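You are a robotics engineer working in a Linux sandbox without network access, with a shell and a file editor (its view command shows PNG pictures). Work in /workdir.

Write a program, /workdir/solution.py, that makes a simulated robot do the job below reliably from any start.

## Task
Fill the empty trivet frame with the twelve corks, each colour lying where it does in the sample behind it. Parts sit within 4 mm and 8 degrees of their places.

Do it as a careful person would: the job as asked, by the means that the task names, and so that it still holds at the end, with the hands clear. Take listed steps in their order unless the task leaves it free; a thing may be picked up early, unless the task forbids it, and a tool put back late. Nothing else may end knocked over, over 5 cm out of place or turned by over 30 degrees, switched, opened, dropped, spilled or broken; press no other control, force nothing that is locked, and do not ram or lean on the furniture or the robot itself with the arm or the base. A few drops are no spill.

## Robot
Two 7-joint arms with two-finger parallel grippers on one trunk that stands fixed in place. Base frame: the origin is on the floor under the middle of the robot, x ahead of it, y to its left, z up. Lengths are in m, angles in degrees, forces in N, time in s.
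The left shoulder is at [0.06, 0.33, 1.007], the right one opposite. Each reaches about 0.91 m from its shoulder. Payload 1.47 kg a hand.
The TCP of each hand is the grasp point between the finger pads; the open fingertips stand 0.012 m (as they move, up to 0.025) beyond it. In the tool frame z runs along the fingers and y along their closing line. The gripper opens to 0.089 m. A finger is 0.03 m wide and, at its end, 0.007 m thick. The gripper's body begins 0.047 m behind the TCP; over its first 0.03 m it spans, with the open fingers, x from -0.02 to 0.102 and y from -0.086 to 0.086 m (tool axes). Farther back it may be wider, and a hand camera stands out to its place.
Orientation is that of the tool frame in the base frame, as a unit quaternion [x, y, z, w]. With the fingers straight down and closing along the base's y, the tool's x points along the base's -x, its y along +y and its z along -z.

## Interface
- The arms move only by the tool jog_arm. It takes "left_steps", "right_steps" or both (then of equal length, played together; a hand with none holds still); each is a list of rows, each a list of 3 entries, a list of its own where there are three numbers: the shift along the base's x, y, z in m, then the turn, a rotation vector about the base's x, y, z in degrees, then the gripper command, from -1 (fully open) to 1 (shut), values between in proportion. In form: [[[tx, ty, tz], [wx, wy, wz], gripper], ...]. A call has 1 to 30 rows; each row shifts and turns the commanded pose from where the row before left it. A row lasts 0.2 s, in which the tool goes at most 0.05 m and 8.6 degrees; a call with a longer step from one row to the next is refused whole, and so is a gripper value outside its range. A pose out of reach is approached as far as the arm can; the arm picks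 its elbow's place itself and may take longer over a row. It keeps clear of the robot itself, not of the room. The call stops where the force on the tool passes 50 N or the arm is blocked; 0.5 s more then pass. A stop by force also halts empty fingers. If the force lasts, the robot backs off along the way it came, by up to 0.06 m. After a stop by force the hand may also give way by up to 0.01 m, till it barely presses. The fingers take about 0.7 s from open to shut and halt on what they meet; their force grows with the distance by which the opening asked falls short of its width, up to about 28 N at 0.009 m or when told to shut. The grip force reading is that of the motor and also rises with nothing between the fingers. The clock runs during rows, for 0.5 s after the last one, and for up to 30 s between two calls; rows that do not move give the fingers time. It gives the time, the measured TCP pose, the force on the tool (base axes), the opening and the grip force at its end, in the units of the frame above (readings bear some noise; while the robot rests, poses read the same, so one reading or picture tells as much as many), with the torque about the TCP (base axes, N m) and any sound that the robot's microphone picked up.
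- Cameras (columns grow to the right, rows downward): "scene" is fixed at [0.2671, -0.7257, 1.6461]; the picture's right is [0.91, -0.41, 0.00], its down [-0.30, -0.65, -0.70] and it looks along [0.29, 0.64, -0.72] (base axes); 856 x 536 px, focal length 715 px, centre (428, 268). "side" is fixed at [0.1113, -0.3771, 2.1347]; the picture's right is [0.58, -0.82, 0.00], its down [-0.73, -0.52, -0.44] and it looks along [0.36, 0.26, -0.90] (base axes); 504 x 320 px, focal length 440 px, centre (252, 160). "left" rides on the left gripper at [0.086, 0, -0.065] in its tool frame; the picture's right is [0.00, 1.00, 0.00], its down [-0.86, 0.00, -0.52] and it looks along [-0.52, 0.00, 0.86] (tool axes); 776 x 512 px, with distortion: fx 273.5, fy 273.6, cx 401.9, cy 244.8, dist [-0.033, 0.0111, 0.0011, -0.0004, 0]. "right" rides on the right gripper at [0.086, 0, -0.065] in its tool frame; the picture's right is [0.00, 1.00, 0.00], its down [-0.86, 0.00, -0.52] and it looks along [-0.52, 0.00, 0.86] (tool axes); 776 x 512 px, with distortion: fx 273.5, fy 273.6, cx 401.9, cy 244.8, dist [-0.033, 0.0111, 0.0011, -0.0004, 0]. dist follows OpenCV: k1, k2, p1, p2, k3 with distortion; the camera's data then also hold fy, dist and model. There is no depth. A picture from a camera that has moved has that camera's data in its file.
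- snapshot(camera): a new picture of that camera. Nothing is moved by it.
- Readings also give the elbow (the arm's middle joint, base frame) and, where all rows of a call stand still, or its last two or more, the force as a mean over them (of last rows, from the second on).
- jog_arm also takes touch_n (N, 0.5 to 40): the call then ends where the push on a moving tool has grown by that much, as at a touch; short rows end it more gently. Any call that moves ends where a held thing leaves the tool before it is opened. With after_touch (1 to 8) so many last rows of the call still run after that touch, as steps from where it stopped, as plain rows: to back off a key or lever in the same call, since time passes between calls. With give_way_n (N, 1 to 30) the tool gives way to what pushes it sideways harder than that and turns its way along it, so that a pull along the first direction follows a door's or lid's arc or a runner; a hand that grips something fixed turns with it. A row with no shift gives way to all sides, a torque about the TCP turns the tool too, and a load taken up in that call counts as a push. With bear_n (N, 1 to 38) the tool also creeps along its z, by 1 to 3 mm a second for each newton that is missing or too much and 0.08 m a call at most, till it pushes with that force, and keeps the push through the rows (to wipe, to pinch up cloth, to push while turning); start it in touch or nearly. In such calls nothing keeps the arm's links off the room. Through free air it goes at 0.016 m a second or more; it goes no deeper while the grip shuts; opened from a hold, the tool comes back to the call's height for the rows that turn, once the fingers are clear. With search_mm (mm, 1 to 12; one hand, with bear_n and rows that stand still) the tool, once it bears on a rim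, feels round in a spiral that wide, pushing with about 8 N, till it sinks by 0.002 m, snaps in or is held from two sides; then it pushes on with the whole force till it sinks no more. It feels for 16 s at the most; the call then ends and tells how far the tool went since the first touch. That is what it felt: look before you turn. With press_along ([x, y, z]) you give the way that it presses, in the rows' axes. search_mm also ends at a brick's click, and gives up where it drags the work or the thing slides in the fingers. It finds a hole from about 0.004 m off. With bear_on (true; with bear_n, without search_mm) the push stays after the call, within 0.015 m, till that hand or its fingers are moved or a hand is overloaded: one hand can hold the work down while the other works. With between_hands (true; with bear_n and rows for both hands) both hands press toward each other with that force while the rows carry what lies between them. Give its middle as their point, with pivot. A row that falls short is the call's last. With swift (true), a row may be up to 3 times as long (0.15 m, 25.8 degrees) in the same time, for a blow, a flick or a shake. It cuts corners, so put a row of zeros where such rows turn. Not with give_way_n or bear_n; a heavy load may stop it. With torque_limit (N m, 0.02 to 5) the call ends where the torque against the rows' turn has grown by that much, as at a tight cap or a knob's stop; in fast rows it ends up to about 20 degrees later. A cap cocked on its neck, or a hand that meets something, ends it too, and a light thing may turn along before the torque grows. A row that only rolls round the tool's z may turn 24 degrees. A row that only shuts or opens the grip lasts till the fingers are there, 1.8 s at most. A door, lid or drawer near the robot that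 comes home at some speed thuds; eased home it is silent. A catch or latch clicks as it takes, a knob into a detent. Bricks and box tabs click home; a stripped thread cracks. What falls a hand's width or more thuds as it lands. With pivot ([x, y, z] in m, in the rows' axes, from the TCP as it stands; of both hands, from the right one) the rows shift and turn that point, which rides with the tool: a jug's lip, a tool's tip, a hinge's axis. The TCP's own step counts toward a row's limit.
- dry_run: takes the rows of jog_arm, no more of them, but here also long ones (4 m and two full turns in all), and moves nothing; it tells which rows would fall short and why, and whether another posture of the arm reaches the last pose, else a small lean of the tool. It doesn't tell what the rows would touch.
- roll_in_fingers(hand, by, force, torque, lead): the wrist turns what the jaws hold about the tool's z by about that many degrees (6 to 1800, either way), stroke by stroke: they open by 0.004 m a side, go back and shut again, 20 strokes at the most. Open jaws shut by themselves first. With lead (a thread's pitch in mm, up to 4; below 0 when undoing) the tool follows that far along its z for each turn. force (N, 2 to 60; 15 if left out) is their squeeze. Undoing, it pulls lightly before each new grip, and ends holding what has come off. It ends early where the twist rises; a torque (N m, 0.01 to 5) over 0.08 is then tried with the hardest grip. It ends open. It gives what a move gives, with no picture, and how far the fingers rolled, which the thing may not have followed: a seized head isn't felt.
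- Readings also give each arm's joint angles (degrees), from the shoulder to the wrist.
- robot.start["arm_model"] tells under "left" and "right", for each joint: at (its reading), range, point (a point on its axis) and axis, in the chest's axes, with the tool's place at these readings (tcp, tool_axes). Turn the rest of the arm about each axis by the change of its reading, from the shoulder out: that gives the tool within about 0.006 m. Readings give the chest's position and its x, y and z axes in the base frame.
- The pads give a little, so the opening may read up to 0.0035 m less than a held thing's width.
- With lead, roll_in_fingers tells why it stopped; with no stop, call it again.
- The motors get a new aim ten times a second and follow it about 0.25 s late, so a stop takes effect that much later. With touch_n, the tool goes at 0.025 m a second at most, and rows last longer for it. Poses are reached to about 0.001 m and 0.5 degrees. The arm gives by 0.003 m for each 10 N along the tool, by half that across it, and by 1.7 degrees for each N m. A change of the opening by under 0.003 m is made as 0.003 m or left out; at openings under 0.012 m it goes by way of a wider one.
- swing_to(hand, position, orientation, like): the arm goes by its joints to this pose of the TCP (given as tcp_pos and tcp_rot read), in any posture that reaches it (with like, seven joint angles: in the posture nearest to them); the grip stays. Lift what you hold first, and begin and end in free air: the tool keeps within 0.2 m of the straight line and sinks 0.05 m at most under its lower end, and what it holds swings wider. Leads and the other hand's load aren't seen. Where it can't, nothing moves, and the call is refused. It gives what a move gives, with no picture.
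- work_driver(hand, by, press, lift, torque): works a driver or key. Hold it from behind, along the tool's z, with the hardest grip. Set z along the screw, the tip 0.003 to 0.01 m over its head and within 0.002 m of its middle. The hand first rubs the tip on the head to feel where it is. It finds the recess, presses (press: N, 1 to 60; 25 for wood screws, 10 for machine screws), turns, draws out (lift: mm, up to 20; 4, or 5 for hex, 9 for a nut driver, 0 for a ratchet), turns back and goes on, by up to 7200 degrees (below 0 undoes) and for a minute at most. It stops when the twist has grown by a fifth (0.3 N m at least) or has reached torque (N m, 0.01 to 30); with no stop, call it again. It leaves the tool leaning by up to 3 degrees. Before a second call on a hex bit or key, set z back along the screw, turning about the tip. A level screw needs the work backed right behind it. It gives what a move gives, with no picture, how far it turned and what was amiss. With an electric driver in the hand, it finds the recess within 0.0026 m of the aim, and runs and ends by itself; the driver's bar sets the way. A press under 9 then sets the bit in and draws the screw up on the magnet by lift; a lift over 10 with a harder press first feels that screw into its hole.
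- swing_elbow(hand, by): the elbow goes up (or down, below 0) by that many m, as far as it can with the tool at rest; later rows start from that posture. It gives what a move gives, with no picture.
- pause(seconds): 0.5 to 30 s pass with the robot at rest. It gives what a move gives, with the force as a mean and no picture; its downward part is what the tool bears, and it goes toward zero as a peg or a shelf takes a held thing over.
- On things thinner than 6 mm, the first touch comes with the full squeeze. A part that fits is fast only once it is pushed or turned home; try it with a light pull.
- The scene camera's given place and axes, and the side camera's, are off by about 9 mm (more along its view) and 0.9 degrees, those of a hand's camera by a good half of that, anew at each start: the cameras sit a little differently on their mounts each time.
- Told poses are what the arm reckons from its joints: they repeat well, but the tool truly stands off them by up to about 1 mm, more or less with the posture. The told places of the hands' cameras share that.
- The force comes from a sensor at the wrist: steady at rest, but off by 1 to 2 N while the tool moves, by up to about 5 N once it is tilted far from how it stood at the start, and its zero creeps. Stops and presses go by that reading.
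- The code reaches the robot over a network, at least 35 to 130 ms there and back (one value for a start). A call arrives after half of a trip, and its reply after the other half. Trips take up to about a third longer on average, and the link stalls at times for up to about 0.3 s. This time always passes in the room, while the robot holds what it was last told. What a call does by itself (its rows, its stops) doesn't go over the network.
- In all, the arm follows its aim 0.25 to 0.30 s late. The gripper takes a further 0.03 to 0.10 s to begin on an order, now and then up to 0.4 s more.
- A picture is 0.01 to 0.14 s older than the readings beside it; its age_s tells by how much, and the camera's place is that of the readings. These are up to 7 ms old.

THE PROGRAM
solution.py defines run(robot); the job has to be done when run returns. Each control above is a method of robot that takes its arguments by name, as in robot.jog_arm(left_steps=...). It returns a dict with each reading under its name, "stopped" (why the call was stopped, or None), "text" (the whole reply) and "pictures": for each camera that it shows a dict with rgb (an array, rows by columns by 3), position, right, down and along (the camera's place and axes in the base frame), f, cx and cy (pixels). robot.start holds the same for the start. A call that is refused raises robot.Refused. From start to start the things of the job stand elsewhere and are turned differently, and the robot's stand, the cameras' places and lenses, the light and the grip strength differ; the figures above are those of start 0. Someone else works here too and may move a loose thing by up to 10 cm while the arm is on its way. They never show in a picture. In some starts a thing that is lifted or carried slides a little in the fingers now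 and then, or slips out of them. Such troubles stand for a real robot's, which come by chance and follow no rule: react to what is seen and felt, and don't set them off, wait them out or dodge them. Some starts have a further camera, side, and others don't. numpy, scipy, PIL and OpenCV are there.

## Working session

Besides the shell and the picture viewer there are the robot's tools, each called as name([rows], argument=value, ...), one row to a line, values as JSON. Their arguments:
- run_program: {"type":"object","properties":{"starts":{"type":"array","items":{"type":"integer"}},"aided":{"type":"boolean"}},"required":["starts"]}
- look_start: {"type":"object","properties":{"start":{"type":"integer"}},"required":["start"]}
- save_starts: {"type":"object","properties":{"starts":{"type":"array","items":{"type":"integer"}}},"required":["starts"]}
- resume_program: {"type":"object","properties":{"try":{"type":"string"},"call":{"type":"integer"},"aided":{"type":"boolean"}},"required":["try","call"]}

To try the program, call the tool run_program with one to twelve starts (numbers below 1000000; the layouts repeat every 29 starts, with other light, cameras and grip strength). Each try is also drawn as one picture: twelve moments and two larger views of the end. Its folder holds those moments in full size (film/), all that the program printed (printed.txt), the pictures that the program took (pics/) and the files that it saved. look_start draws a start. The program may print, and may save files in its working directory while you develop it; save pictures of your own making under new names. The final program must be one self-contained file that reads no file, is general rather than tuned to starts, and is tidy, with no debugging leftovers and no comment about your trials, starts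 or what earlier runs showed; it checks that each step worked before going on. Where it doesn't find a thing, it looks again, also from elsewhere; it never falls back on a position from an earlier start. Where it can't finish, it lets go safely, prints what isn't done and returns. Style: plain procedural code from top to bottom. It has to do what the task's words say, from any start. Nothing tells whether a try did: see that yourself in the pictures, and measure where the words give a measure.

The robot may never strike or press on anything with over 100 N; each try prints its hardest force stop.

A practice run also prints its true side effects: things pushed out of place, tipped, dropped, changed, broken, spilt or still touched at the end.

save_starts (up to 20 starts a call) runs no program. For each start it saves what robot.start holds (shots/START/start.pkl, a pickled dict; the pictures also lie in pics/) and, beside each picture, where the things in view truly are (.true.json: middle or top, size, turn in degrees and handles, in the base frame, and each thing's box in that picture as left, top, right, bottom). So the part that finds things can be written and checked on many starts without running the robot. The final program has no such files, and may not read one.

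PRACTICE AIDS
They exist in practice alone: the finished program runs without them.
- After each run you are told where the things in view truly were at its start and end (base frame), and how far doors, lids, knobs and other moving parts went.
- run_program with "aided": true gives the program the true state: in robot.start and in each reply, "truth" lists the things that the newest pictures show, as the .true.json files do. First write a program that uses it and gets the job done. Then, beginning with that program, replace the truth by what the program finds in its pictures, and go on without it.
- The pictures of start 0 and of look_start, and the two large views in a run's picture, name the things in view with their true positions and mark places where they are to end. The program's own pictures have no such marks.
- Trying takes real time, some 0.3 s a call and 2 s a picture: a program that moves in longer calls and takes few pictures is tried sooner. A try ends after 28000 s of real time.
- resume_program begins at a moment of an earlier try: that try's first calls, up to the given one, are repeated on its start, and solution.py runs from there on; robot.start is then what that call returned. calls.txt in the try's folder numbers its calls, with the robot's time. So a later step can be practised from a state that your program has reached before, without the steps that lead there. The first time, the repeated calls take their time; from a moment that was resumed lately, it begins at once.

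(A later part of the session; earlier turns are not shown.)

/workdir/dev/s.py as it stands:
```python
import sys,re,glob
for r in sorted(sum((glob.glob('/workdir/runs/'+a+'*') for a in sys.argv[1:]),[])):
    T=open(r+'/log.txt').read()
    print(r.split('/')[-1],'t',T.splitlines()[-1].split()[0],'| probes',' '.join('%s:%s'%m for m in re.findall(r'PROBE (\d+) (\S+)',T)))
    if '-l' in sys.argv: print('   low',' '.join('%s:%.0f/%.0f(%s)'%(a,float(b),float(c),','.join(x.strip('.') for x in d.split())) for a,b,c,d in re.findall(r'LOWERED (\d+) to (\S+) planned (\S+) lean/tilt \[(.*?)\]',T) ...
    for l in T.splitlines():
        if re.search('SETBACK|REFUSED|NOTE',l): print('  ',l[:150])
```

run_program(starts=[1,2,8,10], aided=true)

```text
start 1: the program ran to its end; ended at 1459 s after 804 calls; force stops 0; side effects: none; picture: runs/014_start1/film.png
truly, at the start (base frame, m): trivet frame middle [0.657, -0.115, 0.771], turned -92.0 degrees; wine-stained cork middle [0.558, -0.35, 0.776], turned -89.0 degrees; pale cork middle [0.535, 0.177, 0.776], turned -89.0 degrees; dark cork middle [0.642, -0.349, 0.776], turned -89.0 degrees; dark cork middle [0.536, 0.053, 0.776], turned -89.0 degrees; pale cork middle [0.62, 0.054, 0.776], turned -89.0 degrees; wine-stained cork middle [0.619, 0.178, 0.776], turned -89.0 degrees; pale cork middle [0.559, -0.412, 0.776], turned -89.0 degrees; dark cork middle [0.557, -0.288, 0.776], turned -89.0 degrees; wine-stained cork middle [0.535, 0.115, 0.776], turned -89.0 degrees; wine-stained cork middle [0.643, -0.411, 0.776], turned -89.0 degrees; dark cork middle [0.619, 0.116, 0.776], turned -89.0 degrees; pale cork middle [0.641, -0.287, 0.776], turned -89.0 degrees; cork tray middle [0.6, -0.35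, 0.766], turned -89.0 degrees; cork tray middle [0.577, 0.115, 0.766], turned -89.0 degrees; dip dish middle [0.77, -0.46, 0.78], turned -90.0 degrees
truly, at the end (base frame, m): trivet frame middle [0.639, -0.112, 0.771], turned -99.0 degrees; wine-stained cork middle [0.618, -0.161, 0.782], turned 171.0 degrees; pale cork middle [0.675, -0.053, 0.782], turned -99.0 degrees; dark cork middle [0.67, -0.077, 0.782], turned -99.0 degrees; dark cork middle [0.616, -0.096, 0.782], turned -99.0 degrees; pale cork middle [0.635, -0.059, 0.782], turned -9.0 degrees; wine-stained cork middle [0.678, -0.118, 0.782], turned -9.0 degrees; pale cork middle [0.654, -0.179, 0.782], turned -78.0 degrees; dark cork middle [0.658, -0.155, 0.782], turned -99.0 degrees; wine-stained cork middle [0.609, -0.055, 0.782], turned -9.0 degrees; wine-stained cork middle [0.651, -0.114, 0.782], turned 171.0 degrees; dark cork middle [0.611, -0.12, 0.782], turned -99.0 degrees; pale cork middle [0.592, -0.157, 0.782], turned 171.0 degrees; cork tray middle [0.6, -0.35, 0.766], turned -89.0 degrees; dip dish middle [0.77, -0.46, 0.78], turned -90.0 degrees; left table drawer middle [0.663, 0.487, 0.639], slid to 0.0 (shut 0.0, open 0.33)
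truly, parts that move: left table drawer slides from 0 (shut) to 330 (open) mm: 0 at the start, 0 to 0 on the way, 0 at the end; middle table drawer slides from 0 (shut) to 330 (open) mm: 0 at the start, 0 to 0 on the way, 0 at the end
All twelve corks are seated as in the sample.

start 2: the program ran to its end; ended at 1700 s after 898 calls; force stops 0; side effects: ct cork on the floor; picture: runs/014_start2/film.png
truly, at the start (base frame, m): trivet frame middle [0.69, 0.03, 0.771], turned -90.0 degrees; wine-stained cork middle [0.601, -0.221, 0.776], turned -89.0 degrees; pale cork middle [0.579, 0.345, 0.776], turned -89.0 degrees; dark cork middle [0.685, -0.219, 0.776], turned -89.0 degrees; dark cork middle [0.581, 0.221, 0.776], turned -89.0 degrees; pale cork middle [0.665, 0.222, 0.776], turned -89.0 degrees; wine-stained cork middle [0.663, 0.346, 0.776], turned -89.0 degrees; pale cork middle [0.602, -0.283, 0.776], turned -89.0 degrees; dark cork middle [0.6, -0.159, 0.776], turned -89.0 degrees; wine-stained cork middle [0.58, 0.283, 0.776], turned -89.0 degrees; wine-stained cork middle [0.686, -0.281, 0.776], turned -89.0 degrees; dark cork middle [0.664, 0.284, 0.776], turned -89.0 degrees; pale cork middle [0.684, -0.157, 0.776], turned -89.0 degrees
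truly, at the end (base frame, m): trivet frame middle [0.683, 0.043, 0.771], turned -92.0 degrees; wine-stained cork middle [0.669, -0.008, 0.782], turned 178.0 degrees; pale cork middle [0.341, 0.124, 0.011], turned -77.0 degrees; dark cork middle [0.708, 0.004, 0.782], turned -92.0 degrees; dark cork middle [0.657, 0.056, 0.787], turned -101.0 degrees; pale cork middle [0.711, 0.106, 0.782], turned -92.0 degrees; wine-stained cork middle [0.697, 0.043, 0.782], turned -2.0 degrees; pale cork middle [0.707, -0.022, 0.782], turned -91.0 degrees; dark cork middle [0.657, 0.03, 0.782], turned -92.0 degrees; wine-stained cork middle [0.647, 0.096, 0.782], turned 178.0 degrees; wine-stained cork middle [0.722, 0.042, 0.782], turned 178.0 degrees; dark cork middle [0.718, 0.145, 0.771], turned 90.0 degrees; pale cork middle [0.672, 0.095, 0.782], turned 178.0 degrees; cork tray middle [0.622, 0.283, 0.766], turned -89.0 degrees; cork tray middle [0.643, -0.22, 0.766], turned -89.0 degrees
truly, parts that move: middle table drawer slides from 0 (shut) to 330 (open) mm: 0 at the start, 0 to 0 on the way, 0 at the end
Not done: 2 of the 12 slots are not filled, because the left hand did not get where it was going (fell short).

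start 8: the program ran to its end; ended at 2006 s after 1080 calls; force stops 0; side effects: ct cork on the floor; picture: runs/014_start8/film.png
truly, at the start (base frame, m): trivet frame middle [0.74, 0.03, 0.771], turned -90.0 degrees; wine-stained cork middle [0.646, -0.21, 0.776], turned -91.0 degrees; pale cork middle [0.67, 0.33, 0.776], turned -89.0 degrees; dark cork middle [0.73, -0.212, 0.776], turned -91.0 degrees; dark cork middle [0.673, 0.206, 0.776], turned -89.0 degrees; pale cork middle [0.757, 0.208, 0.776], turned -89.0 degrees; wine-stained cork middle [0.754, 0.332, 0.776], turned -89.0 degrees; pale cork middle [0.645, -0.272, 0.776], turned -91.0 degrees; dark cork middle [0.647, -0.148, 0.776], turned -91.0 degrees; wine-stained cork middle [0.672, 0.268, 0.776], turned -89.0 degrees; wine-stained cork middle [0.729, -0.274, 0.776], turned -91.0 degrees; dark cork middle [0.756, 0.27, 0.776], turned -89.0 degrees; pale cork middle [0.731, -0.15, 0.776], turned -91.0 degrees; cork tray middle [0.714, 0.269, 0.766], turned -89.0 degrees
truly, at the end (base frame, m): trivet frame middle [0.739, 0.029, 0.771], turned -91.0 degrees; wine-stained cork middle [0.725, -0.022, 0.782], turned 179.0 degrees; pale cork middle [0.727, 0.081, 0.782], turned 0.0 degrees; dark cork middle [0.764, -0.01, 0.782], turned -91.0 degrees; dark cork middle [0.713, 0.042, 0.782], turned -91.0 degrees; pale cork middle [0.765, 0.093, 0.782], turned -91.0 degrees; wine-stained cork middle [0.701, 0.081, 0.782], turned -1.0 degrees; pale cork middle [0.699, -0.022, 0.782], turned 0.0 degrees; dark cork middle [0.713, 0.016, 0.782], turned -91.0 degrees; wine-stained cork middle [0.445, -0.191, 0.011], turned -160.0 degrees; wine-stained cork middle [0.752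, 0.029, 0.782], turned -180.0 degrees; dark cork middle [0.765, 0.068, 0.782], turned -91.0 degrees; pale cork middle [0.764, -0.036, 0.782], turned -91.0 degrees; cork tray middle [0.714, 0.27, 0.766], turned -89.0 degrees
truly, parts that move: middle table drawer slides from 0 (shut) to 330 (open) mm: 0 at the start, 0 to 0 on the way, 0 at the end
Not done: 1 of the 12 slots are not filled, because no cork of the right colour is in sight and in reach.

start 10: the program ran to its end; ended at 698 s after 363 calls; force stops 0; side effects: none; picture: runs/014_start10/film.png
truly, at the start (base frame, m): trivet frame middle [0.551, 0.029, 0.771], turned -81.0 degrees; wine-stained cork middle [0.458, -0.194, 0.776], turned -93.0 degrees; pale cork middle [0.434, 0.321, 0.776], turned -81.0 degrees; dark cork middle [0.542, -0.198, 0.776], turned -93.0 degrees; dark cork middle [0.453, 0.198, 0.776], turned -81.0 degrees; pale cork middle [0.536, 0.211, 0.776], turned -81.0 degrees; wine-stained cork middle [0.517, 0.334, 0.776], turned -81.0 degrees; pale cork middle [0.455, -0.256, 0.776], turned -93.0 degrees; dark cork middle [0.461, -0.132, 0.776], turned -93.0 degrees; wine-stained cork middle [0.444, 0.26, 0.776], turned -81.0 degrees; wine-stained cork middle [0.539, -0.26, 0.776], turned -93.0 degrees; dark cork middle [0.527, 0.272, 0.776], turned -81.0 degrees; pale cork middle [0.545, -0.136, 0.776], turned -93.0 degrees; cork tray middle [0.5, -0.196, 0.766], turned -93.0 degrees; cork tray middle [0.485, 0.266, 0.766], turned -81.0 degrees; dip dish middle [0.67, -0.31, 0.78], turned -90.0 degrees
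truly, at the end (base frame, m): trivet frame middle [0.558, 0.029, 0.771], turned -84.0 degrees; wine-stained cork middle [0.571, 0.031, 0.782], turned -173.0 degrees; pale cork middle [0.577, 0.096, 0.782], turned -84.0 degrees; dark cork middle [0.542, -0.198, 0.776], turned -93.0 degrees; dark cork middle [0.579, 0.07, 0.782], turned -84.0 degrees; pale cork middle [0.54, 0.079, 0.782], turned 6.0 degrees; wine-stained cork middle [0.583, 0.145, 0.771], turned -52.0 degrees; pale cork middle [0.455, -0.256, 0.776], turned -93.0 degrees; dark cork middle [0.461, -0.132, 0.776], turned -93.0 degrees; wine-stained cork middle [0.596, 0.033, 0.782], turned 6.0 degrees; wine-stained cork middle [0.539, -0.26, 0.776], turned -93.0 degrees; dark cork middle [0.526, 0.273, 0.776], turned -81.0 degrees; pale cork middle [0.545, -0.136, 0.776], turned -93.0 degrees; cork tray middle [0.485, 0.266, 0.766], turned -81.0 degrees; tumbler middle [0.68, -0.46, 0.806], turned -90.0 degrees; coaster middle [0.69, 0.49, 0.763], turned -80.0 degrees
Not done: 7 of the 12 slots are not filled, because a cork lies where the fingers cannot take it.
```

```bash
cd /workdir; sed -i "s/^    print('   low'/    if '-l' in sys.argv: print('   low'/; s/l\[:220\]/l[:150]/" dev/s.py; python dev/s.py 014
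```

```text
014_start1 t 1459.2 | probes 0:11.1 0:10.7 0:10.8 0:10.5 0:10.5 0:5.1 0:5.0 0:5.0 0:4.3 0:0.0 1:-0.5 2:-0.7 3:-0.4 4:-0.7 5:-0.7 6:-0.6 7:4.3 7:4.2 7:4.3 7:4.3 7:4.2 7:5.6 7:5.3 7:5.3 7:-0.7 8:-0.7 9:-0.7 10:-0.7 11:5.3 11:5.6 11:4.8 11:-0.7
     83.1 NOTE inject frame [-0.0117 -0.9301  0.3888]
    147.9 SETBACK a cork did not go into its slot
    201.2 NOTE stray? wine [  0.6955  -0.1747   0.7937 -94.9096   0.    ] 1.0 true [0.696, -0.175, 0.793, 91.0, 90]
    248.4 NOTE inject axial 0 3.0
    340.8 NOTE inject slip at [ 0.011 -0.     0.063]
    340.8 SETBACK the right hand did not get where it was going (injected slip)
    392.3 NOTE stray? wine [ 0.6198 -0.1198  0.7937 77.2144  0.    ] 1.0 true [0.62, -0.115, 0.793, 265.0, 85]
    613.2 NOTE inject slip at [ 0.025 -0.066  0.064]
    613.2 SETBACK the right hand did not get where it was going (injected slip)
    663.0 NOTE stray? pale [  0.6742  -0.1726   0.7937 -19.7745   0.    ] 1.0 true [0.681, -0.179, 0.787, -47.0, 104]
    674.4 SETBACK the right hand did not get where it was going (fell short)
    723.9 NOTE stray? pale [ 0.6716 -0.1762  0.7937 -7.5177  0.    ] 1.0 true [0.678, -0.18, 0.782, 111.0, 90]
    760.5 NOTE inject axial 7 2.4
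    826.6 SETBACK a cork did not go into its slot
    875.5 NOTE stray? pale [ 0.6642 -0.178   0.7937 -4.951   0.    ] 1.0 true [0.672, -0.181, 0.786, -5.0, 79]
    918.4 NOTE inject slip at [ 0.018 -0.067  0.064]
    918.4 SETBACK the right hand did not get where it was going (injected slip)
    968.4 NOTE stray? pale [  0.6637  -0.1749   0.7937 -17.8245   0.    ] 1.0 true [0.663, -0.182, 0.787, 23.0, 76]
    986.3 SETBACK a cork lies where the fingers cannot take it
   1039.1 NOTE stray? pale [  0.6595  -0.1737   0.7937 -21.9083   0.    ] 1.0 true [0.663, -0.179, 0.787, 30.0, 75]
   1079.9 NOTE inject axial 7 -1.8
   1206.0 NOTE inject frame [-0.5296  0.5701  0.4587]
   1208.2 SETBACK the frame is not where it was
   1254.0 NOTE inject slip at [-0.026 -0.008  0.054]
   1254.0 SETBACK a cork slipped out of the fingers
   1303.4 NOTE stray? dark [  0.6208  -0.1247   0.7937 -18.954    0.    ] 0.81 true [0.62, -0.122, 0.786, -9.0, 101]
   1322.1 SETBACK a cork lies where the fingers cannot take it
   1372.4 NOTE stray? dark [  0.6123  -0.1242   0.7937 -17.8808   0.    ] 0.69 true [0.611, -0.12, 0.782, -9.0, 90]
   1394.5 NOTE inject axial 11 -3.8
014_start10 t 697.6 | probes 0:-0.1 1:4.8 1:4.6 1:-0.8 2:4.9 2:4.8 2:5.0 2:4.9 2:5.0 2:-0.5 3:-0.2 4:-0.2
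     71.4 NOTE inject slip at [-0.055  0.094  0.079]
     71.4 SETBACK the left hand did not get where it was going (injected slip)
    139.2 NOTE inject axial 1 -2.9
    206.0 NOTE inject slip at [0.019 0.042 0.045]
    206.0 SETBACK a cork slipped out of the fingers
    264.4 NOTE stray? dark [ 0.5696  0.068   0.7936 -3.0088  0.    ] 1.0 true [0.572, 0.071, 0.786, 10.0, 79]
    275.3 SETBACK the left hand did not get where it was going (fell short)
    331.5 NOTE stray? dark [0.5779 0.0667 0.7936 7.2555 0.    ] 1.0 true [0.581, 0.07, 0.786, 5.0, 79]
    514.3 SETBACK a cork lies where the fingers cannot take it
    550.3 SETBACK a cork lies where the fingers cannot take it
    586.9 SETBACK a cork lies where the fingers cannot take it
    623.0 SETBACK a cork lies where the fingers cannot take it
    657.0 SETBACK a cork lies where the fingers cannot take it
    691.7 SETBACK a cork lies where the fingers cannot take it
014_start2 t 1699.8 | probes 0:-0.9 1:5.4 1:5.3 1:-0.9 2:-0.6 3:6.2 3:5.3 3:5.3 3:5.2 3:5.3 3:-0.4 5:-0.6 6:-0.9 7:-0.6 8:5.2 8:5.1 8:-1.1 4:5.9 4:-0.7 10:-1.0 11:5.2 11:5.1 11:4.9 11:4.8 11:5.0 11:5.3 11:5.1 11:5.0 11:5.0 11:4.8
     55.1 SETBACK the sample could not be read
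    135.5 NOTE inject axial 1 -2.6
    195.2 NOTE inject slip at [0.026 0.039 0.063]
    195.2 SETBACK the left hand did not get where it was going (injected slip)
    252.2 SETBACK a dark cork is not where it was
    316.9 NOTE inject axial 2 -1.7
    344.2 NOTE inject axial 3 2.4
    412.3 SETBACK a cork did not go into its slot
    470.0 NOTE stray? pale [0.7158 0.0866 0.7942 5.1271 0.    ] 1.0 true [0.715, 0.095, 0.786, -4.0, 103]
    545.8 NOTE inject slip at [-0.035  0.051  0.075]
    545.8 SETBACK the left hand did not get where it was going (injected slip)
    601.3 NOTE stray? pale [  0.7842   0.0712   0.7942 -78.405    0.    ] 0.79 true [0.729, 0.03, 0.782, -90.0, 90]
    605.4 NOTE stray? pale [  0.7784   0.0878   0.7942 -84.4578   0.    ] 0.79 true [0.715, 0.094, 0.782, 0.0, 90]
    624.9 NOTE inject slip at [-0.037  0.052  0.045]
    624.9 SETBACK a cork slipped out of the fingers
    680.0 NOTE stray? pale [  0.7811   0.0719   0.7942 -83.5121   0.    ] 0.83 true [0.729, 0.031, 0.782, -90.0, 90]
    680.0 NOTE stray? wine [ 0.6661  0.0889  0.7942 64.4879  0.    ] 0.94 true [0.665, 0.089, 0.793, 243.0, 91]
    837.0 NOTE inject axial 8 -1.8
    899.5 NOTE inject slip at [-0.039 -0.052  0.05 ]
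    899.5 SETBACK a cork slipped out of the fingers
    957.6 NOTE stray? pale [  0.7831   0.0721   0.7942 -79.5482   0.    ] 0.79 true [0.729, 0.031, 0.782, -90.0, 90]
    961.7 NOTE stray? pale [ 0.6562 -0.0123  0.7942 78.3147  0.    ] 0.94 true [0.652, -0.023, 0.787, -89.0, 104]
    981.3 SETBACK a cork lies where the fingers cannot take it
   1036.2 NOTE stray? pale [  0.7818   0.0819   0.7942 -91.4403   0.    ] 0.83 true [0.72, 0.104, 0.782, -2.0, 90]
   1040.3 NOTE stray? pale [  0.6588  -0.0057   0.7942 -94.4873   0.    ] 1.0 true [0.653, -0.01, 0.782, 268.0, 90]
   1104.0 NOTE inject axial 4 3.8
   1144.7 SETBACK a dark cork is not where it was
   1198.5 NOTE stray? pale [  0.7819   0.0805   0.7942 -91.2619   0.    ] 0.83 true [0.732, 0.041, 0.782, 268.0, 90]
   1202.6 NOTE stray? pale [  0.7808   0.0871   0.7942 -87.2669   0.    ] 0.79 true [0.721, 0.105, 0.782, -2.0, 90]
   1245.0 SETBACK a dark cork is not where it was
   1300.5 NOTE stray? pale [  0.7814   0.0836   0.7942 -92.2446   0.    ] 0.83 true [0.721, 0.105, 0.782, -2.0, 90]
   1304.6 NOTE stray? pale [  0.7801   0.089    0.7942 -87.3095   0.    ] 0.79 true [0.721, 0.105, 0.782, -2.0, 90]
   1309.1 SETBACK a dark cork is not where it was
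   1363.5 NOTE stray? pale [  0.7819   0.0845   0.7942 -92.1578   0.    ] 0.83 true [0.721, 0.105, 0.782, -2.0, 90]
   1367.7 NOTE stray? pale [  0.7802   0.0889   0.7942 -86.2608   0.    ] 0.79 true [0.721, 0.105, 0.782, -2.0, 90]
   1371.9 SETBACK a dark cork is not where it was
   1427.3 NOTE stray? pale [  0.7818   0.0843   0.7942 -92.2504   0.    ] 0.83 true [0.721, 0.105, 0.782, -2.0, 90]
   1431.4 NOTE stray? pale [  0.7811   0.0892   0.7942 -79.2952   0.    ] 0.83 true [0.721, 0.105, 0.782, -2.0, 90]
   1442.3 NOTE inject axial 11 3.2
   1509.9 SETBACK a cork did not go into its slot
   1564.4 NOTE stray? pale [  0.782    0.0857   0.7942 -92.1619   0.    ] 0.83 true [0.721, 0.105, 0.782, -2.0, 90]
   1568.5 NOTE stray? pale [  0.7808   0.088    0.7942 -79.2633   0.    ] 0.83 true [0.721, 0.105, 0.782, -2.0, 90]
   1573.0 SETBACK a dark cork is not where it was
   1628.8 NOTE stray? pale [  0.7816   0.0866   0.7942 -92.2098   0.    ] 0.83 true [0.721, 0.105, 0.782, -2.0, 90]
   1628.8 NOTE stray? dark [ 0.6696  0.0566  0.7942 -7.2098  0.    ] 0.94 true [0.668, 0.054, 0.786, -19.0, 102]
   1694.7 SETBACK the left hand did not get where it was going (fell short)
014_start8 t 2006.0 | probes 1:-0.0 2:0.2 3:-1.2 4:4.4 4:4.5 4:4.4 4:4.4 4:4.4 4:4.5 4:4.4 4:4.3 4:4.5 4:4.2 4:5.8 4:5.6 4:5.4 4:-0.8 5:5.3 5:4.8 5:-0.7 6:0.2 7:3.8 7:3.9 7:3.4 7:3.7 7:3.9 7:-0.0 8:4.6 8:4.5 8:4.6 8:4.7 8:4.7 8:4.7 8:4.9 8:4.8 8:4.9 8:5.2 8:-0.2 9:5.9 9:6.0 9:-0.7 10:6.3 10:6.1 10:6.1 10:6.0 10:0.1 11:5.7 11:5.5 11:-0.7
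     48.6 SETBACK the sample could not be read
     88.5 NOTE inject slip at [-0.079 -0.     0.086]
     88.5 SETBACK the left hand did not get where it was going (injected slip)
    144.2 NOTE stray? wine [  0.6412   0.1275   0.7938 -88.9343   0.    ] 0.0 true [0.673, 0.206, 0.776, 1.0, 90]
    148.2 NOTE stray? wine [  0.6429  -0.0685   0.7938 -46.9397   0.    ] 0.0 true [0.647, -0.148, 0.776, -1.0, 90]
    247.5 NOTE inject axial 4 -2.6
    315.2 SETBACK a cork did not go into its slot
    374.6 NOTE stray? wine [  0.7504   0.0294   0.7938 -89.8618   0.    ] 0.0 true [0.753, 0.03, 0.782, -90.0, 90]
    374.6 NOTE stray? pale [  0.7254   0.0764   0.7938 -94.8618   0.    ] 1.0 true [0.728, 0.082, 0.786, 89.0, 79]
    499.9 NOTE inject slip at [-0.014  0.052  0.049]
    499.9 SETBACK a cork slipped out of the fingers
    556.5 NOTE stray? wine [  0.7502   0.0321   0.7938 -89.8768   0.    ] 0.04 true [0.753, 0.029, 0.782, -89.0, 90]
    556.5 NOTE stray? pale [  0.7272   0.0761   0.7938 -94.8768   0.    ] 1.0 true [0.728, 0.082, 0.787, 89.0, 105]
    616.6 NOTE inject slip at [-0.025  0.157  0.078]
    616.6 SETBACK the left hand did not get where it was going (injected slip)
    673.5 NOTE stray? wine [  0.7502   0.0319   0.7938 -88.8464   0.    ] 0.04 true [0.753, 0.029, 0.782, -89.0, 90]
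    677.5 NOTE stray? wine [  0.751    0.0279   0.7938 -89.8544   0.    ] 0.0 true [0.753, 0.029, 0.782, -89.0, 90]
    696.6 SETBACK a wine cork could not be taken by its ends
    755.1 NOTE stray? wine [  0.7503   0.0319   0.7938 -94.8487   0.    ] 0.08 true [0.753, 0.029, 0.782, -89.0, 90]
    759.1 NOTE stray? wine [  0.7509   0.0279   0.7938 -89.8623   0.    ] 0.0 true [0.753, 0.029, 0.782, -89.0, 90]
    769.6 NOTE inject axial 5 5.0
    851.1 NOTE inject axial 7 2.3
    917.0 SETBACK a cork did not go into its slot
    976.3 NOTE stray? wine [  0.7493   0.0309   0.7938 -90.8977   0.    ] 0.1 true [0.753, 0.029, 0.782, -89.0, 90]
    976.3 NOTE stray? pale [ 0.7623 -0.0291  0.7938 -4.8977  0.    ] 1.0 true [0.767, -0.035, 0.786, -4.0, 79]
   1070.0 NOTE inject frame [-0.5442  0.7226 -0.3784]
   1073.8 SETBACK the frame is not where it was
   1140.2 NOTE stray? wine [  0.7479   0.029    0.7938 -89.4588   0.    ] 0.1 true [0.752, 0.029, 0.782, -90.0, 90]
   1144.2 NOTE stray? wine [  0.7017   0.0779   0.7938 -95.3764   0.    ] 0.0 true [0.701, 0.081, 0.782, 89.0, 90]
   1159.8 NOTE inject axial 8 2.1
   1226.8 SETBACK a cork did not go into its slot
   1283.4 NOTE stray? wine [  0.7253  -0.0218   0.7938 -90.4441   0.    ] 1.0 true [0.726, -0.023, 0.786, 265.0, 79]
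   1439.3 NOTE inject slip at [-0.09  -0.283  0.066]
   1439.3 SETBACK the right hand did not get where it was going (injected slip)
   1493.5 NOTE stray? wine [ 0.7231 -0.0209  0.7938 77.5037  0.    ] 0.0 true [0.725, -0.022, 0.782, 269.0, 90]
   1497.4 NOTE stray? wine [  0.7018   0.0782   0.7938 -95.4376   0.    ] 0.0 true [0.701, 0.081, 0.782, 89.0, 90]
   1512.4 NOTE inject axial 9 -2.1
   1562.7 NOTE inject axial 10 4.6
   1642.4 NOTE inject axial 11 -3.2
   1685.2 SETBACK no cork of the right colour is in sight and in reach
   1739.7 NOTE stray? wine [  0.7022   0.0783   0.7938 -95.5156   0.    ] 0.0 true [0.701, 0.081, 0.782, 89.0, 90]
   1743.6 NOTE stray? wine [  0.7019   0.0782   0.7938 -95.4742   0.    ] 0.0 true [0.701, 0.081, 0.782, 89.0, 90]
   1747.6 SETBACK no cork of the right colour is in sight and in reach
   1801.2 NOTE stray? wine [  0.7023   0.0779   0.7938 -94.4241   0.    ] 0.0 true [0.701, 0.081, 0.782, 89.0, 90]
   1805.1 NOTE stray? wine [  0.7488   0.0309   0.7938 -92.4372   0.    ] 0.06 true [0.752, 0.029, 0.782, -90.0, 90]
   1809.1 SETBACK no cork of the right colour is in sight and in reach
   1866.2 NOTE stray? wine [  0.7023   0.0791   0.7938 -95.4204   0.    ] 0.0 true [0.701, 0.081, 0.782, 89.0, 90]
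   1870.2 NOTE stray? wine [  0.7015   0.078    0.7938 -95.39     0.    ] 0.0 true [0.701, 0.081, 0.782, 89.0, 90]
   1875.0 SETBACK no cork of the right colour is in sight and in reach
   1930.0 NOTE stray? wine [  0.7023   0.0794   0.7938 -94.4389   0.    ] 0.0 true [0.701, 0.081, 0.782, 89.0, 90]
   1934.0 NOTE stray? wine [  0.7021   0.0781   0.7938 -95.4205   0.    ] 0.0 true [0.701, 0.081, 0.782, 89.0, 90]
   1938.0 SETBACK no cork of the right colour is in sight and in reach
   1994.3 NOTE stray? wine [  0.7014   0.0791   0.7938 -94.4442   0.    ] 0.0 true [0.701, 0.081, 0.782, 89.0, 90]
   1998.3 NOTE stray? wine [  0.7018   0.0779   0.7938 -94.469    0.    ] 0.0 true [0.701, 0.081, 0.782, 89.0, 90]
   2002.3 SETBACK no cork of the right colour is in sight and in reach
```

```bash
cd /workdir; sed -n '/inject axial 3 /,/SETBACK/p' runs/014_start2/log.txt | sed -n '/LOWERED/,$p' | sed 's/ J \[[^]]*\]//; s/stopped in row \([0-9]*\) ([a-z ]*): TOUCH.*/TOUCH row \1/; s/gap 0.0 //' | cut -c1-120 | head -18; echo; sed -n '/inject axial 1 /,/JOB/p' runs/014_start2/log.txt | sed -n '/PROBE/,$p' | sed 's/ J \[[^]]*\]//; s/stopped in row \([0-9]*\) ([a-z ]*): TOUCH.*/TOUCH row \1/; s/gap 0.0 //' | cut -c1-120 | head -14; grep -A6 'inject frame' runs/014_start1/log.txt | grep ' frame \[' | head -2 | cut -c1-130; grep -h ' sample \[' runs/014_start[28]/log.txt | cut -c1-110 | head -7
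```

```text
 353.0 LOWERED 3 to 8.6 planned 0.0 lean/tilt [0. 0.] held [ 0.4449  2.3969 23.987 ] axial -0.1
 354.1    gap 0.054 0.0538 0.0 
 355.3    jog left [0.719 0.094 0.837] err [-0.3 -0.2 -0.8] gap 0.0538 F [-0.4, -0.1, -0.5]  
 356.5    jog left [0.716 0.094 0.84 ] err [-0.1  0.6 -0. ] F [-0.4, -0.3, -0.2]  
 359.3    jog left [0.716 0.094 0.813] err [ 0.   1.  11.2] F [-0.6, 0.0, 0.4] TOUCH row 11
 360.3    jog left [0.716 0.094 0.84 ] err [ 0.4 -0.7 -0.4] F [-0.6, -0.2, -0.4]  
 360.3 PROBE 3 6.2
 362.2    jog left [0.755 0.089 0.841] err [0.2 0.2 0.2] F [-0.3, -0.2, -0.2]  
 364.2    jog left [0.755 0.089 0.822] err [-0.2  0.4  0.3] F [0.2, 0.0, -0.3]  
 366.2    jog left [0.742 0.089 0.822] err [ 0.3 -0.8  0.7] F [2.0, -0.7, 0.6]  
 367.5    jog left [0.744 0.088 0.841] err [-1.1 -0.1 -0.8] F [-0.1, -0.1, -0.4]  
 369.3    jog left [0.716 0.094 0.84 ] err [ 0.7  0.6 -0.1] F [-0.3, -0.2, -0.3]  
 372.1    jog left [0.716 0.094 0.813] err [-0.5  0.7 10.3] F [-0.8, 0.1, 0.4] TOUCH row 11
 373.2    jog left [0.716 0.094 0.84 ] err [-0.3 -0.8  0.7] F [-0.4, -0.1, -0.2]  
 373.2 PROBE 3 5.3
 375.0    jog left [0.677 0.094 0.84 ] err [-0.2  0.2 -0.2] F [-0.4, -0.1, -0.2]  
 377.1    jog left [0.677 0.094 0.821] err [ 0.2  0.9 -0.2] F [-0.1, -0.3, -0.2]  
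 379.1    jog left [0.69  0.094 0.821] err [ 0.5 -0.2 -1. ] F [-0.5, 0.0, -0.5]  

 153.1 PROBE 1 5.4
 154.9    jog left [0.705 0.069 0.84 ] err [0.4 0.4 0. ] F [-0.1, 0.1, -0.2]  
 156.9    jog left [0.705 0.069 0.821] err [-0.4 -0.3  0. ] F [-0.2, 0.1, -0.1]  
 159.0    jog left [0.705 0.056 0.821] err [ 0.2 -0.4  0. ] F [-0.1, 0.3, -0.3]  
 160.2    jog left [0.705 0.058 0.84 ] err [-0.6  0.2  0.6] F [-0.2, 0.2, -0.3]  
 161.8    jog left [0.706 0.03  0.84 ] err [ 0.8  0.1 -0.4] F [-0.3, 0.2, -0.2]  
 164.8    jog left [0.706 0.03  0.813] err [-0.3  0.3 10.3] F [-0.5, 0.0, 0.2] TOUCH row 12
 165.8    jog left [0.706 0.03  0.84 ] err [-0.2 -0.2  0.3] F [-0.3, 0.4, -0.4]  
 165.8 PROBE 1 5.3
 167.7    jog left [ 0.706 -0.009  0.84 ] err [-0.1 -0.1 -0. ] F [-0.3, 0.1, -0.1]  
 169.8    jog left [ 0.706 -0.009  0.821] err [ 0.3 -0.3  0.1] F [-0.1, 0.2, 0.0]  
 171.8    jog left [0.706 0.003 0.821] err [-0.3 -1.  -0. ] F [-0.7, -1.2, 0.4]  
 173.1    jog left [0.706 0.    0.84 ] err [0.4 1.6 0.1] F [-0.3, 0.0, -0.3]  
 174.7    jog left [0.706 0.03  0.84 ] err [-0.4 -0.5  0.2] F [-0.4, 0.1, -0.2]  
  83.1 NOTE inject frame [-0.0117 -0.9301  0.3888]
  87.1 frame [ 0.6548 -0.1781  0.7826 -1.7175  0.    ] [0.67 0.67 0.81 0.  ] true [0.657, -0.115, 0.771, -2.0, 0]
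  46.8 sample [ 0.8374  0.0394  0.8362 11.     52.    ] 0.5 true [0.855, 0.039, 0.831, 11.0, 0]
  49.5 sample [ 0.8374  0.0394  0.8362 11.     52.    ] 0.25 true [0.855, 0.039, 0.831, 11.0, 0]
  52.4 sample [ 0.8374  0.0414  0.8362 11.     52.    ] 0.27 true [0.855, 0.039, 0.831, 11.0, 0]
  55.1 sample [ 0.8374  0.0394  0.8362 12.     52.    ] 0.23 true [0.855, 0.039, 0.831, 11.0, 0]
  67.4 sample [ 0.836   0.0389  0.8362 11.     52.    ] 0.51 true [0.855, 0.039, 0.831, 11.0, 0]
  69.9 sample [ 0.836   0.0389  0.8362 11.     52.    ] 0.36 true [0.855, 0.039, 0.831, 11.0, 0]
  72.7 sample [ 0.836   0.0379  0.8362 11.     52.    ] 0.41 true [0.855, 0.039, 0.831, 11.0, 0]
```

```bash
cd /workdir && wc -l dev/main.py && sed -n 1,330p dev/main.py
```

```text
918 dev/main.py
"""Fill the trivet frame with twelve corks in the colour pattern of the sample behind it.

Each hand takes corks by their flat ends, so that its fingers stay above the frame's dividers.
A pose of a thing is (x, y, z, yaw, pitch), in metres and degrees; a cork lies along its x axis.
"""
from collections import Counter

import cv2
import numpy as np
from scipy.ndimage import map_coordinates
from scipy.optimize import linear_sum_assignment
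from scipy.spatial.transform import Rotation

# The robot; places on the hand are in the tool frame.
SIDE = {"left": 1, "right": -1}
UP = np.array([0.0, 0.0, 1.0])
DOWN = np.diag([-1.0, 1.0, -1.0])
OPEN = 0.089
SLACK = 0.018  # how much wider than a cork the fingers open to take it
CAMERA_AT = np.array([0.086, 0.0, -0.065])
CAMERA_AXES = np.array([[0, 1, 0], [-0.8563, 0, -0.5165], [-0.5165, 0, 0.8563]])
CAMERA_NOSE = np.array([[0.102, -0.035, -0.047], [0.102, 0.035, -0.047]])
REST_JOINTS = [-15, -15, 0, 130, 0, 65, -105]

# The things. The frame's origin is the middle of its rim's top, with x away from the robot.
TABLE = 0.76
RADIUS, LENGTH = 0.011, 0.048
RIM_HEIGHT = 0.022
RIM_OUTER, RIM_INNER = np.array([0.0648, 0.0907]), np.array([0.0506, 0.07665])
WOOD_DEPTH = 0.01065
SAMPLE_TILT, SAMPLE_RISE = 52.0, 0.053

# Slots as (x, y, yaw), in an order that leaves room for the fingers at the corks' ends.
SLOTS = [(0.039, 0.0, 90), (0.013, 0.0, 90),
         (0.026, 0.039, 0), (0.026, 0.065, 0), (-0.013, 0.052, 90), (-0.039, 0.052, 90),
         (0.026, -0.039, 0), (0.026, -0.065, 0), (-0.013, -0.052, 90), (-0.039, -0.052, 90),
         (-0.026, -0.013, 0), (-0.026, 0.013, 0)]

# Mixes of red, green and blue in which each kind of thing outshines its background.
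CONTRAST = {"pale": [1, 0, -1], "dark": [-0.2, -0.2, -0.2], "wine": [1, -1, 0],
            "wood": [1, 0, -1], "finger": [-0.15, -0.15, -0.15]}

TRIES = 5  # fresh attempts in a row that may fail without filling a slot

readings = {}
gaps = {}
mounts = {}
sources = {}
world = {}
import pickle, time  #DBG
LOG, LOGF, TRUTH = [], open("log.txt", "w"), {}  #DBG
np.set_printoptions(precision=4, suppress=True, linewidth=250)  #DBG
def note(*a): print("%6.1f" % readings.get("time", 0), *a, file=LOGF, flush=True)  #DBG
def true(name, near): return min(([*t["centre"], t["yaw"] + 90, t.get("tilt")] for t in TRUTH.get("t") or [] if t["name"].endswith(name)), key=lambda t: np.linalg.norm(t[:3] - near[:3]), default=None)  #DBG


class Setback(Exception):
    """A step did not go as planned."""


# ---------------------------------------------------------------- geometry

def turn(axis, degrees):
    return Rotation.from_euler(axis, degrees, degrees=True).as_matrix()


def axes_of(pose):
    return Rotation.from_euler("ZY", [pose[3], -pose[4]], degrees=True).as_matrix()


def slot_pose(frame, slot):
    """Pose of a cork that is seated in this slot of the frame or of the sample."""
    x, y, yaw = SLOTS[slot]
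    pitch = frame[4] if yaw == 0 else 0
    return np.r_[frame[:3] + axes_of(frame) @ [x, y, 0], frame[3] + yaw, pitch]


def empty_slots():
    return [slot for slot in range(len(SLOTS)) if slot not in world["filled"]]


def seated_corks():
    return [slot_pose(world["frame"], slot) for slot in world["filled"]]


def rectangle(half, count):
    """Points along the outline of a level rectangle around the origin."""
    corners = np.array([[1, 1, 0], [-1, 1, 0], [-1, -1, 0], [1, -1, 0]]) * [*half, 0]
    return np.linspace(corners, np.roll(corners, 1, 0), count, endpoint=False).reshape(-1, 3)


def over_frame(points, margin=0.0):
    local = (points - world["frame"][:3]) @ axes_of(world["frame"])
    return (abs(local[..., :2]) < RIM_OUTER + margin).all(-1)


def fingertip(gap):
    """How far the fingertips stand beyond the TCP at this opening."""
    return np.interp(gap, [0, 0.022, 0.048, 0.06, OPEN], [0.0238, 0.0248, 0.0225, 0.0207, 0.012])


def grip_point(width=LENGTH):
    """Where the middle of a cork sits in a hand that holds it by its ends, or by its sides."""
    return np.array([0, 0, fingertip(width) + (0.001 if width == LENGTH else -0.007)])


def sight_point(distance, below):
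    """A point at this distance from the hand's camera, this far below the middle of its picture."""
    return CAMERA_AT + distance * (CAMERA_AXES[2] + below * CAMERA_AXES[1])


def headroom(position, tool, openings, corks):
    """How far the fingertips at these openings stay above the table, the frame and these corks."""
    tips = [(x, s * (gap / 2 + y), fingertip(gap) - 0.002 * (abs(x) > 0.013))
            for x in (-0.015, -0.012, -0.006, 0, 0.006, 0.012, 0.015)
            for y in (0.001, 0.004, 0.007) for s in (-1, 1) for gap in openings]
    tips = position + np.array(tips) @ tool.T
    ground = world["frame"][2] - RIM_HEIGHT * ~over_frame(tips, 0.001)
    for cork in corks:
        along, across, _ = ((tips - cork[:3]) @ turn("z", cork[3])).T
        top = cork[2] + along * np.tan(np.radians(cork[4])) + np.sqrt(np.maximum(RADIUS**2 - across**2, 0))
        ground = np.where((abs(along) < LENGTH / 2) & (abs(across) < RADIUS), np.maximum(ground, top), ground)
    return (tips[:, 2] - ground).min()


def within_reach(hand, position, tool):
    """Whether the wrist stays within the arm's length of the shoulder."""
    wrist = position - 0.247 * tool[:, 2] - [0.06, 0.33 * SIDE[hand], 1.007]
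    along = wrist @ tool[:, 2]
    return np.hypot(along, np.linalg.norm(wrist - along * tool[:, 2]) - 0.076) < 0.64


def clears_sample(position, tool):
    if "sample" not in world:
        return True
    nose = (position + CAMERA_NOSE @ tool.T - world["sample"][:3]) @ axes_of(world["sample"])
    return ((abs(nose[:, 1]) > 0.13) | (nose[:, 2] > 0.035)).all()


def plan_hand(hand, pose, point, lean=0):
    """Put a point of the hand at the pose, with the fingers closing along the pose's x axis.

    The hand leans about that axis (raising its camera) and, less gladly, tilts it, as far as
    reach and the sample ask. Gives the TCP's position, the tool's axes and a cost, or None.
    """
    side = SIDE[hand]
    if side * pose[1] < -0.28:
        return None
    heading = side * ((side * (pose[3] + 90) - 45) % 180 + 45)
    pitch = pose[4] * np.sign(np.sin(np.radians(heading - pose[3])))
    level = turn("z", heading) @ DOWN
    for cost, more, tilt in sorted((more + 4 * abs(tilt), more, tilt)
                                   for more in range(0, 38 - lean, 2) for tilt in range(-24, 25)):
        tool = level @ Rotation.from_euler("XY", [tilt + pitch, lean + more], degrees=True).as_matrix()
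        position = pose[:3] - tool @ point
        if (within_reach(hand, position, tool) and within_reach(hand, position + 0.035 * UP, tool)
                and clears_sample(position, tool)):
            return position, tool, cost
    return None


def reach_for(hand, pose, point, lean=0):
    plan = plan_hand(hand, pose, point, lean)
    if plan is None:
        raise Setback(f"the {hand} hand cannot get to {np.round(pose[:2], 2)}")
    return plan[:2]


# ---------------------------------------------------------------- pictures

def make_view(picture):
    """A smoothed, colour-balanced picture with its camera and a mask of its usable pixels."""
    rgb = cv2.GaussianBlur(picture["rgb"].astype(np.float32), (0, 0), 0.7)
    red, _, blue = rgb[::4, ::4].reshape(-1, 3).T
    grey = (blue > 50) & (abs(red - blue) < 0.25 * red)
    cast = np.sqrt(np.median(red[grey] / blue[grey])) if grey.any() else 1.0
    rgb *= np.float32([1 / cast, 1, cast])
    axes = np.array([picture[k] for k in ("right", "down", "along")])
    return dict(picture, rgb=rgb, eye=np.array(picture["position"]), axes=axes,
                free=np.pad(np.ones(np.subtract(rgb.shape[:2], 8), np.float32), 4))


def mounted(view, mount):
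    """A hand's view with its camera shifted and turned on the hand by the six numbers of mount."""
    axes = CAMERA_AXES @ view["tool"].T
    return dict(view, eye=view["tcp"] + view["tool"] @ CAMERA_AT + mount[:3] @ axes,
                axes=Rotation.from_rotvec(mount[3:]).as_matrix() @ axes)


def project(view, points):
    x, y, depth = np.moveaxis((points - view["eye"]) @ view["axes"].T, -1, 0)
    x, y = x / np.maximum(depth, 1e-3), y / np.maximum(depth, 1e-3)
    k1, k2, p1, p2, k3 = view.get("dist", [0] * 5)
    r = x * x + y * y
    gain = 1 + r * (k1 + r * (k2 + r * k3))
    u = (x * gain + 2 * p1 * x * y + p2 * (r + 2 * x * x)) * view["f"] + view["cx"]
    v = (y * gain + 2 * p2 * x * y + p1 * (r + 2 * y * y)) * view.get("fy", view["f"]) + view["cy"]
    return np.stack([u, v], -1)


def lookup(image, pixels, order=1):
    return map_coordinates(image, [pixels[..., 1], pixels[..., 0]], order=order)


def paint(mask, view, points, value):
    """Set the mask to the value within the outline of these points."""
    cv2.fillConvexPoly(mask, cv2.convexHull(project(view, points).reshape(-1, 2).astype(np.int32)), value)


def mask_hand(view, holding):
    """Mark the pixels that the hand and a held cork hide."""
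    half, tip = view["gap"] / 2, fingertip(view["gap"])
    solids = [[(x, s * (half + y), z) for x in (-0.018, 0.018)
               for y, z in ((-0.002, tip), (0.01, tip), (-0.002, -0.045), (0.026, -0.02), (0.04, -0.045))]
              for s in (-1, 1)]
    solids.append([(x, y, -0.036) for x in (-0.02, 0.01) for y in (-0.07, 0.07)])
    if holding:
        solids.append([(x, y, tip + z) for x in (-0.011, 0.011) for y in (-half, half) for z in (-0.008, 0.012)])
    for solid in solids:
        paint(view["free"], view, view["tcp"] + np.array(solid) @ view["tool"].T, 0)


def tints(rgb):
    """Warmth and redness of colours, nearly the same in light and shade."""
    total = rgb.sum(-1) + 30
    return (rgb[..., 0] - rgb[..., 2]) / total, (rgb[..., 0] - rgb[..., 1]) / total


def colour_names(rgb):
    """For each colour the name of the corks that have it, or an empty name."""
    warmth, redness = tints(rgb)
    hue = redness / np.maximum(warmth, 0.01)
    # A dark cork is both dimmer and redder than a pale one.
    pale = np.log(rgb.sum(-1) / 330 + 0.01) > 10 * (hue - 0.615)
    return np.select([warmth < 0.04, hue > 0.98, pale], ["", "wine", "pale"], "dark")


def cork_colour(view, pose):
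    """Name of the colour that the view shows at a cork's pose; empty if it is hidden or no cork's."""
    axis, _, top = axes_of(pose).T
    facing = top + (view["eye"] - pose[:3]) / np.linalg.norm(view["eye"] - pose[:3])
    aside = np.cross(axis, facing) / np.linalg.norm(np.cross(axis, facing))
    along, around = np.meshgrid(np.linspace(-0.016, 0.016, 9), np.linspace(-0.5, 0.5, 5))
    out = np.cos(around)[..., None] * np.cross(aside, axis) + np.sin(around)[..., None] * aside
    pixels = project(view, pose[:3] + along[..., None] * axis + RADIUS * out)
    free = lookup(view["free"], pixels) > 0.99
    STAT.append(None)  #DBG
    if free.mean() < 0.4:
        return ""
    colour = np.median([lookup(view["rgb"][..., k], pixels[free]) for k in range(3)], axis=1)
    w, r = tints(colour); STAT[-1] = "%.2f/%.2f/%.1f" % (w, r / (w + 1e-9), np.log(colour.sum() / 330 + 1e-9) - 10 * (r / (w + 1e-9) - 0.615))  #DBG
    return str(colour_names(colour))
STAT = []  #DBG


def slot_colours(view, frame):
    return [cork_colour(view, slot_pose(frame, slot)) for slot in range(len(SLOTS))]


# ---------------------------------------------------------------- fitting outlines

def straight(start, end, outward, count):
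    """An edge as rows of (point, direction along it, direction out of the thing)."""
    points = np.linspace(start, end, count)
    return np.stack(np.broadcast_arrays(points, np.subtract(end, start), outward), 1)


def placed(edges, position, axes):
    edges = np.array(edges) @ axes.T
    edges[..., 0, :] += position
    return edges


def rim_edges(view, pose):
    """The four outer borders of the frame's wood in the view."""
    axes = axes_of(pose)
    eye = (view["eye"] - pose[:3]) @ axes
    edges = []
    for k, s in ((0, 1), (0, -1), (1, 1), (1, -1)):
        outward = np.eye(3)[k] * s
        middle, along = outward * RIM_OUTER[k], np.eye(3)[1 - k] * (RIM_OUTER[1 - k] - 0.004)
        if (eye - middle) @ outward > 0:
            middle, outward = middle - WOOD_DEPTH * UP, -UP
        edges.append(straight(middle - along, middle + along, outward, 48))
    return placed(edges, pose[:3], axes)


def finger_edges(view):
    """The borders of both fingertips that the hand's own camera sees."""
    half = view["gap"] / 2 + 0.0002
    tip = np.interp(view["gap"], [LENGTH, 0.064, OPEN], [0.0211, 0.0182, 0.0102])
    lines = [[(-0.01, half, tip + 0.0003), (0.01, half, tip + 0.0003), (0, -1, 0)],
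             [(-0.0148, half, tip - 0.028), (-0.0148, half, tip - 0.007), (0, -1, 0)],
             [(0.016, half + 0.0068, tip - 0.012), (0.016, half + 0.0068, tip - 0.003), (0, 1, 0)],
             [(0.015, half + 0.0027, tip), (0.015, half + 0.0047, tip), (0, 0, 1)]]
    edges = [straight(*(np.array(line) * [1, s, 1]), 10) for s in (-1, 1) for line in lines]
    return placed(edges, view["tcp"], view["tool"])


def cork_edges(view, pose):
    """A side, an end, the other side and the other end of a cork's outline in the view."""
    axis = axes_of(pose)[:, 0]
    eye = view["eye"] - pose[:3]
    near = eye - (eye @ axis) * axis
    graze = np.arccos(RADIUS / np.linalg.norm(near))
    near /= np.linalg.norm(near)
    aside = np.cross(axis, near)
    spread = np.linspace(-0.75, 0.75, 14)[:, None]
    edges = []
    for s in (-1, 1):
        out = near * np.cos(graze) + s * aside * np.sin(graze)
        edges.append(straight(RADIUS * out - 0.021 * axis, RADIUS * out + 0.021 * axis, out, 14))
        arc = np.pi + spread * (np.pi - graze) if s * eye @ axis > LENGTH / 2 else spread * graze
        out = near * np.cos(arc) + aside * np.sin(arc)
        edges.append(np.stack([s * axis * LENGTH / 2 + RADIUS * out, np.cross(axis, out), s * axis + out], 1))
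    return placed(edges, pose[:3], np.eye(3))


def find_edges(view, kind, edges, reach):
    """Where the picture changes most steeply across each model edge: pixels, normals, and if clearly."""
    image = view["rgb"] @ np.float32(CONTRAST[kind])
    pixels = project(view, edges[..., 0, :])
    along, out = (project(view, edges[..., 0, :] + 1e-4 * edges[..., k, :]) - pixels for k in (1, 2))
    along /= np.linalg.norm(along, axis=-1, keepdims=True) + 1e-12
    normal = along[..., ::-1] * [-1, 1]
    normal *= np.sign((normal * out).sum(-1, keepdims=True))
    steps = np.arange(-reach - 1.5, reach + 1.6, 0.5)
    line = pixels[..., None, :] + steps[:, None] * normal[..., None, :]
    profile = sum(lookup(image, line + k * along[..., None, :]) for k in (-1.5, 0, 1.5)) / 3
    fall = profile[..., :-4] - profile[..., 4:]
```

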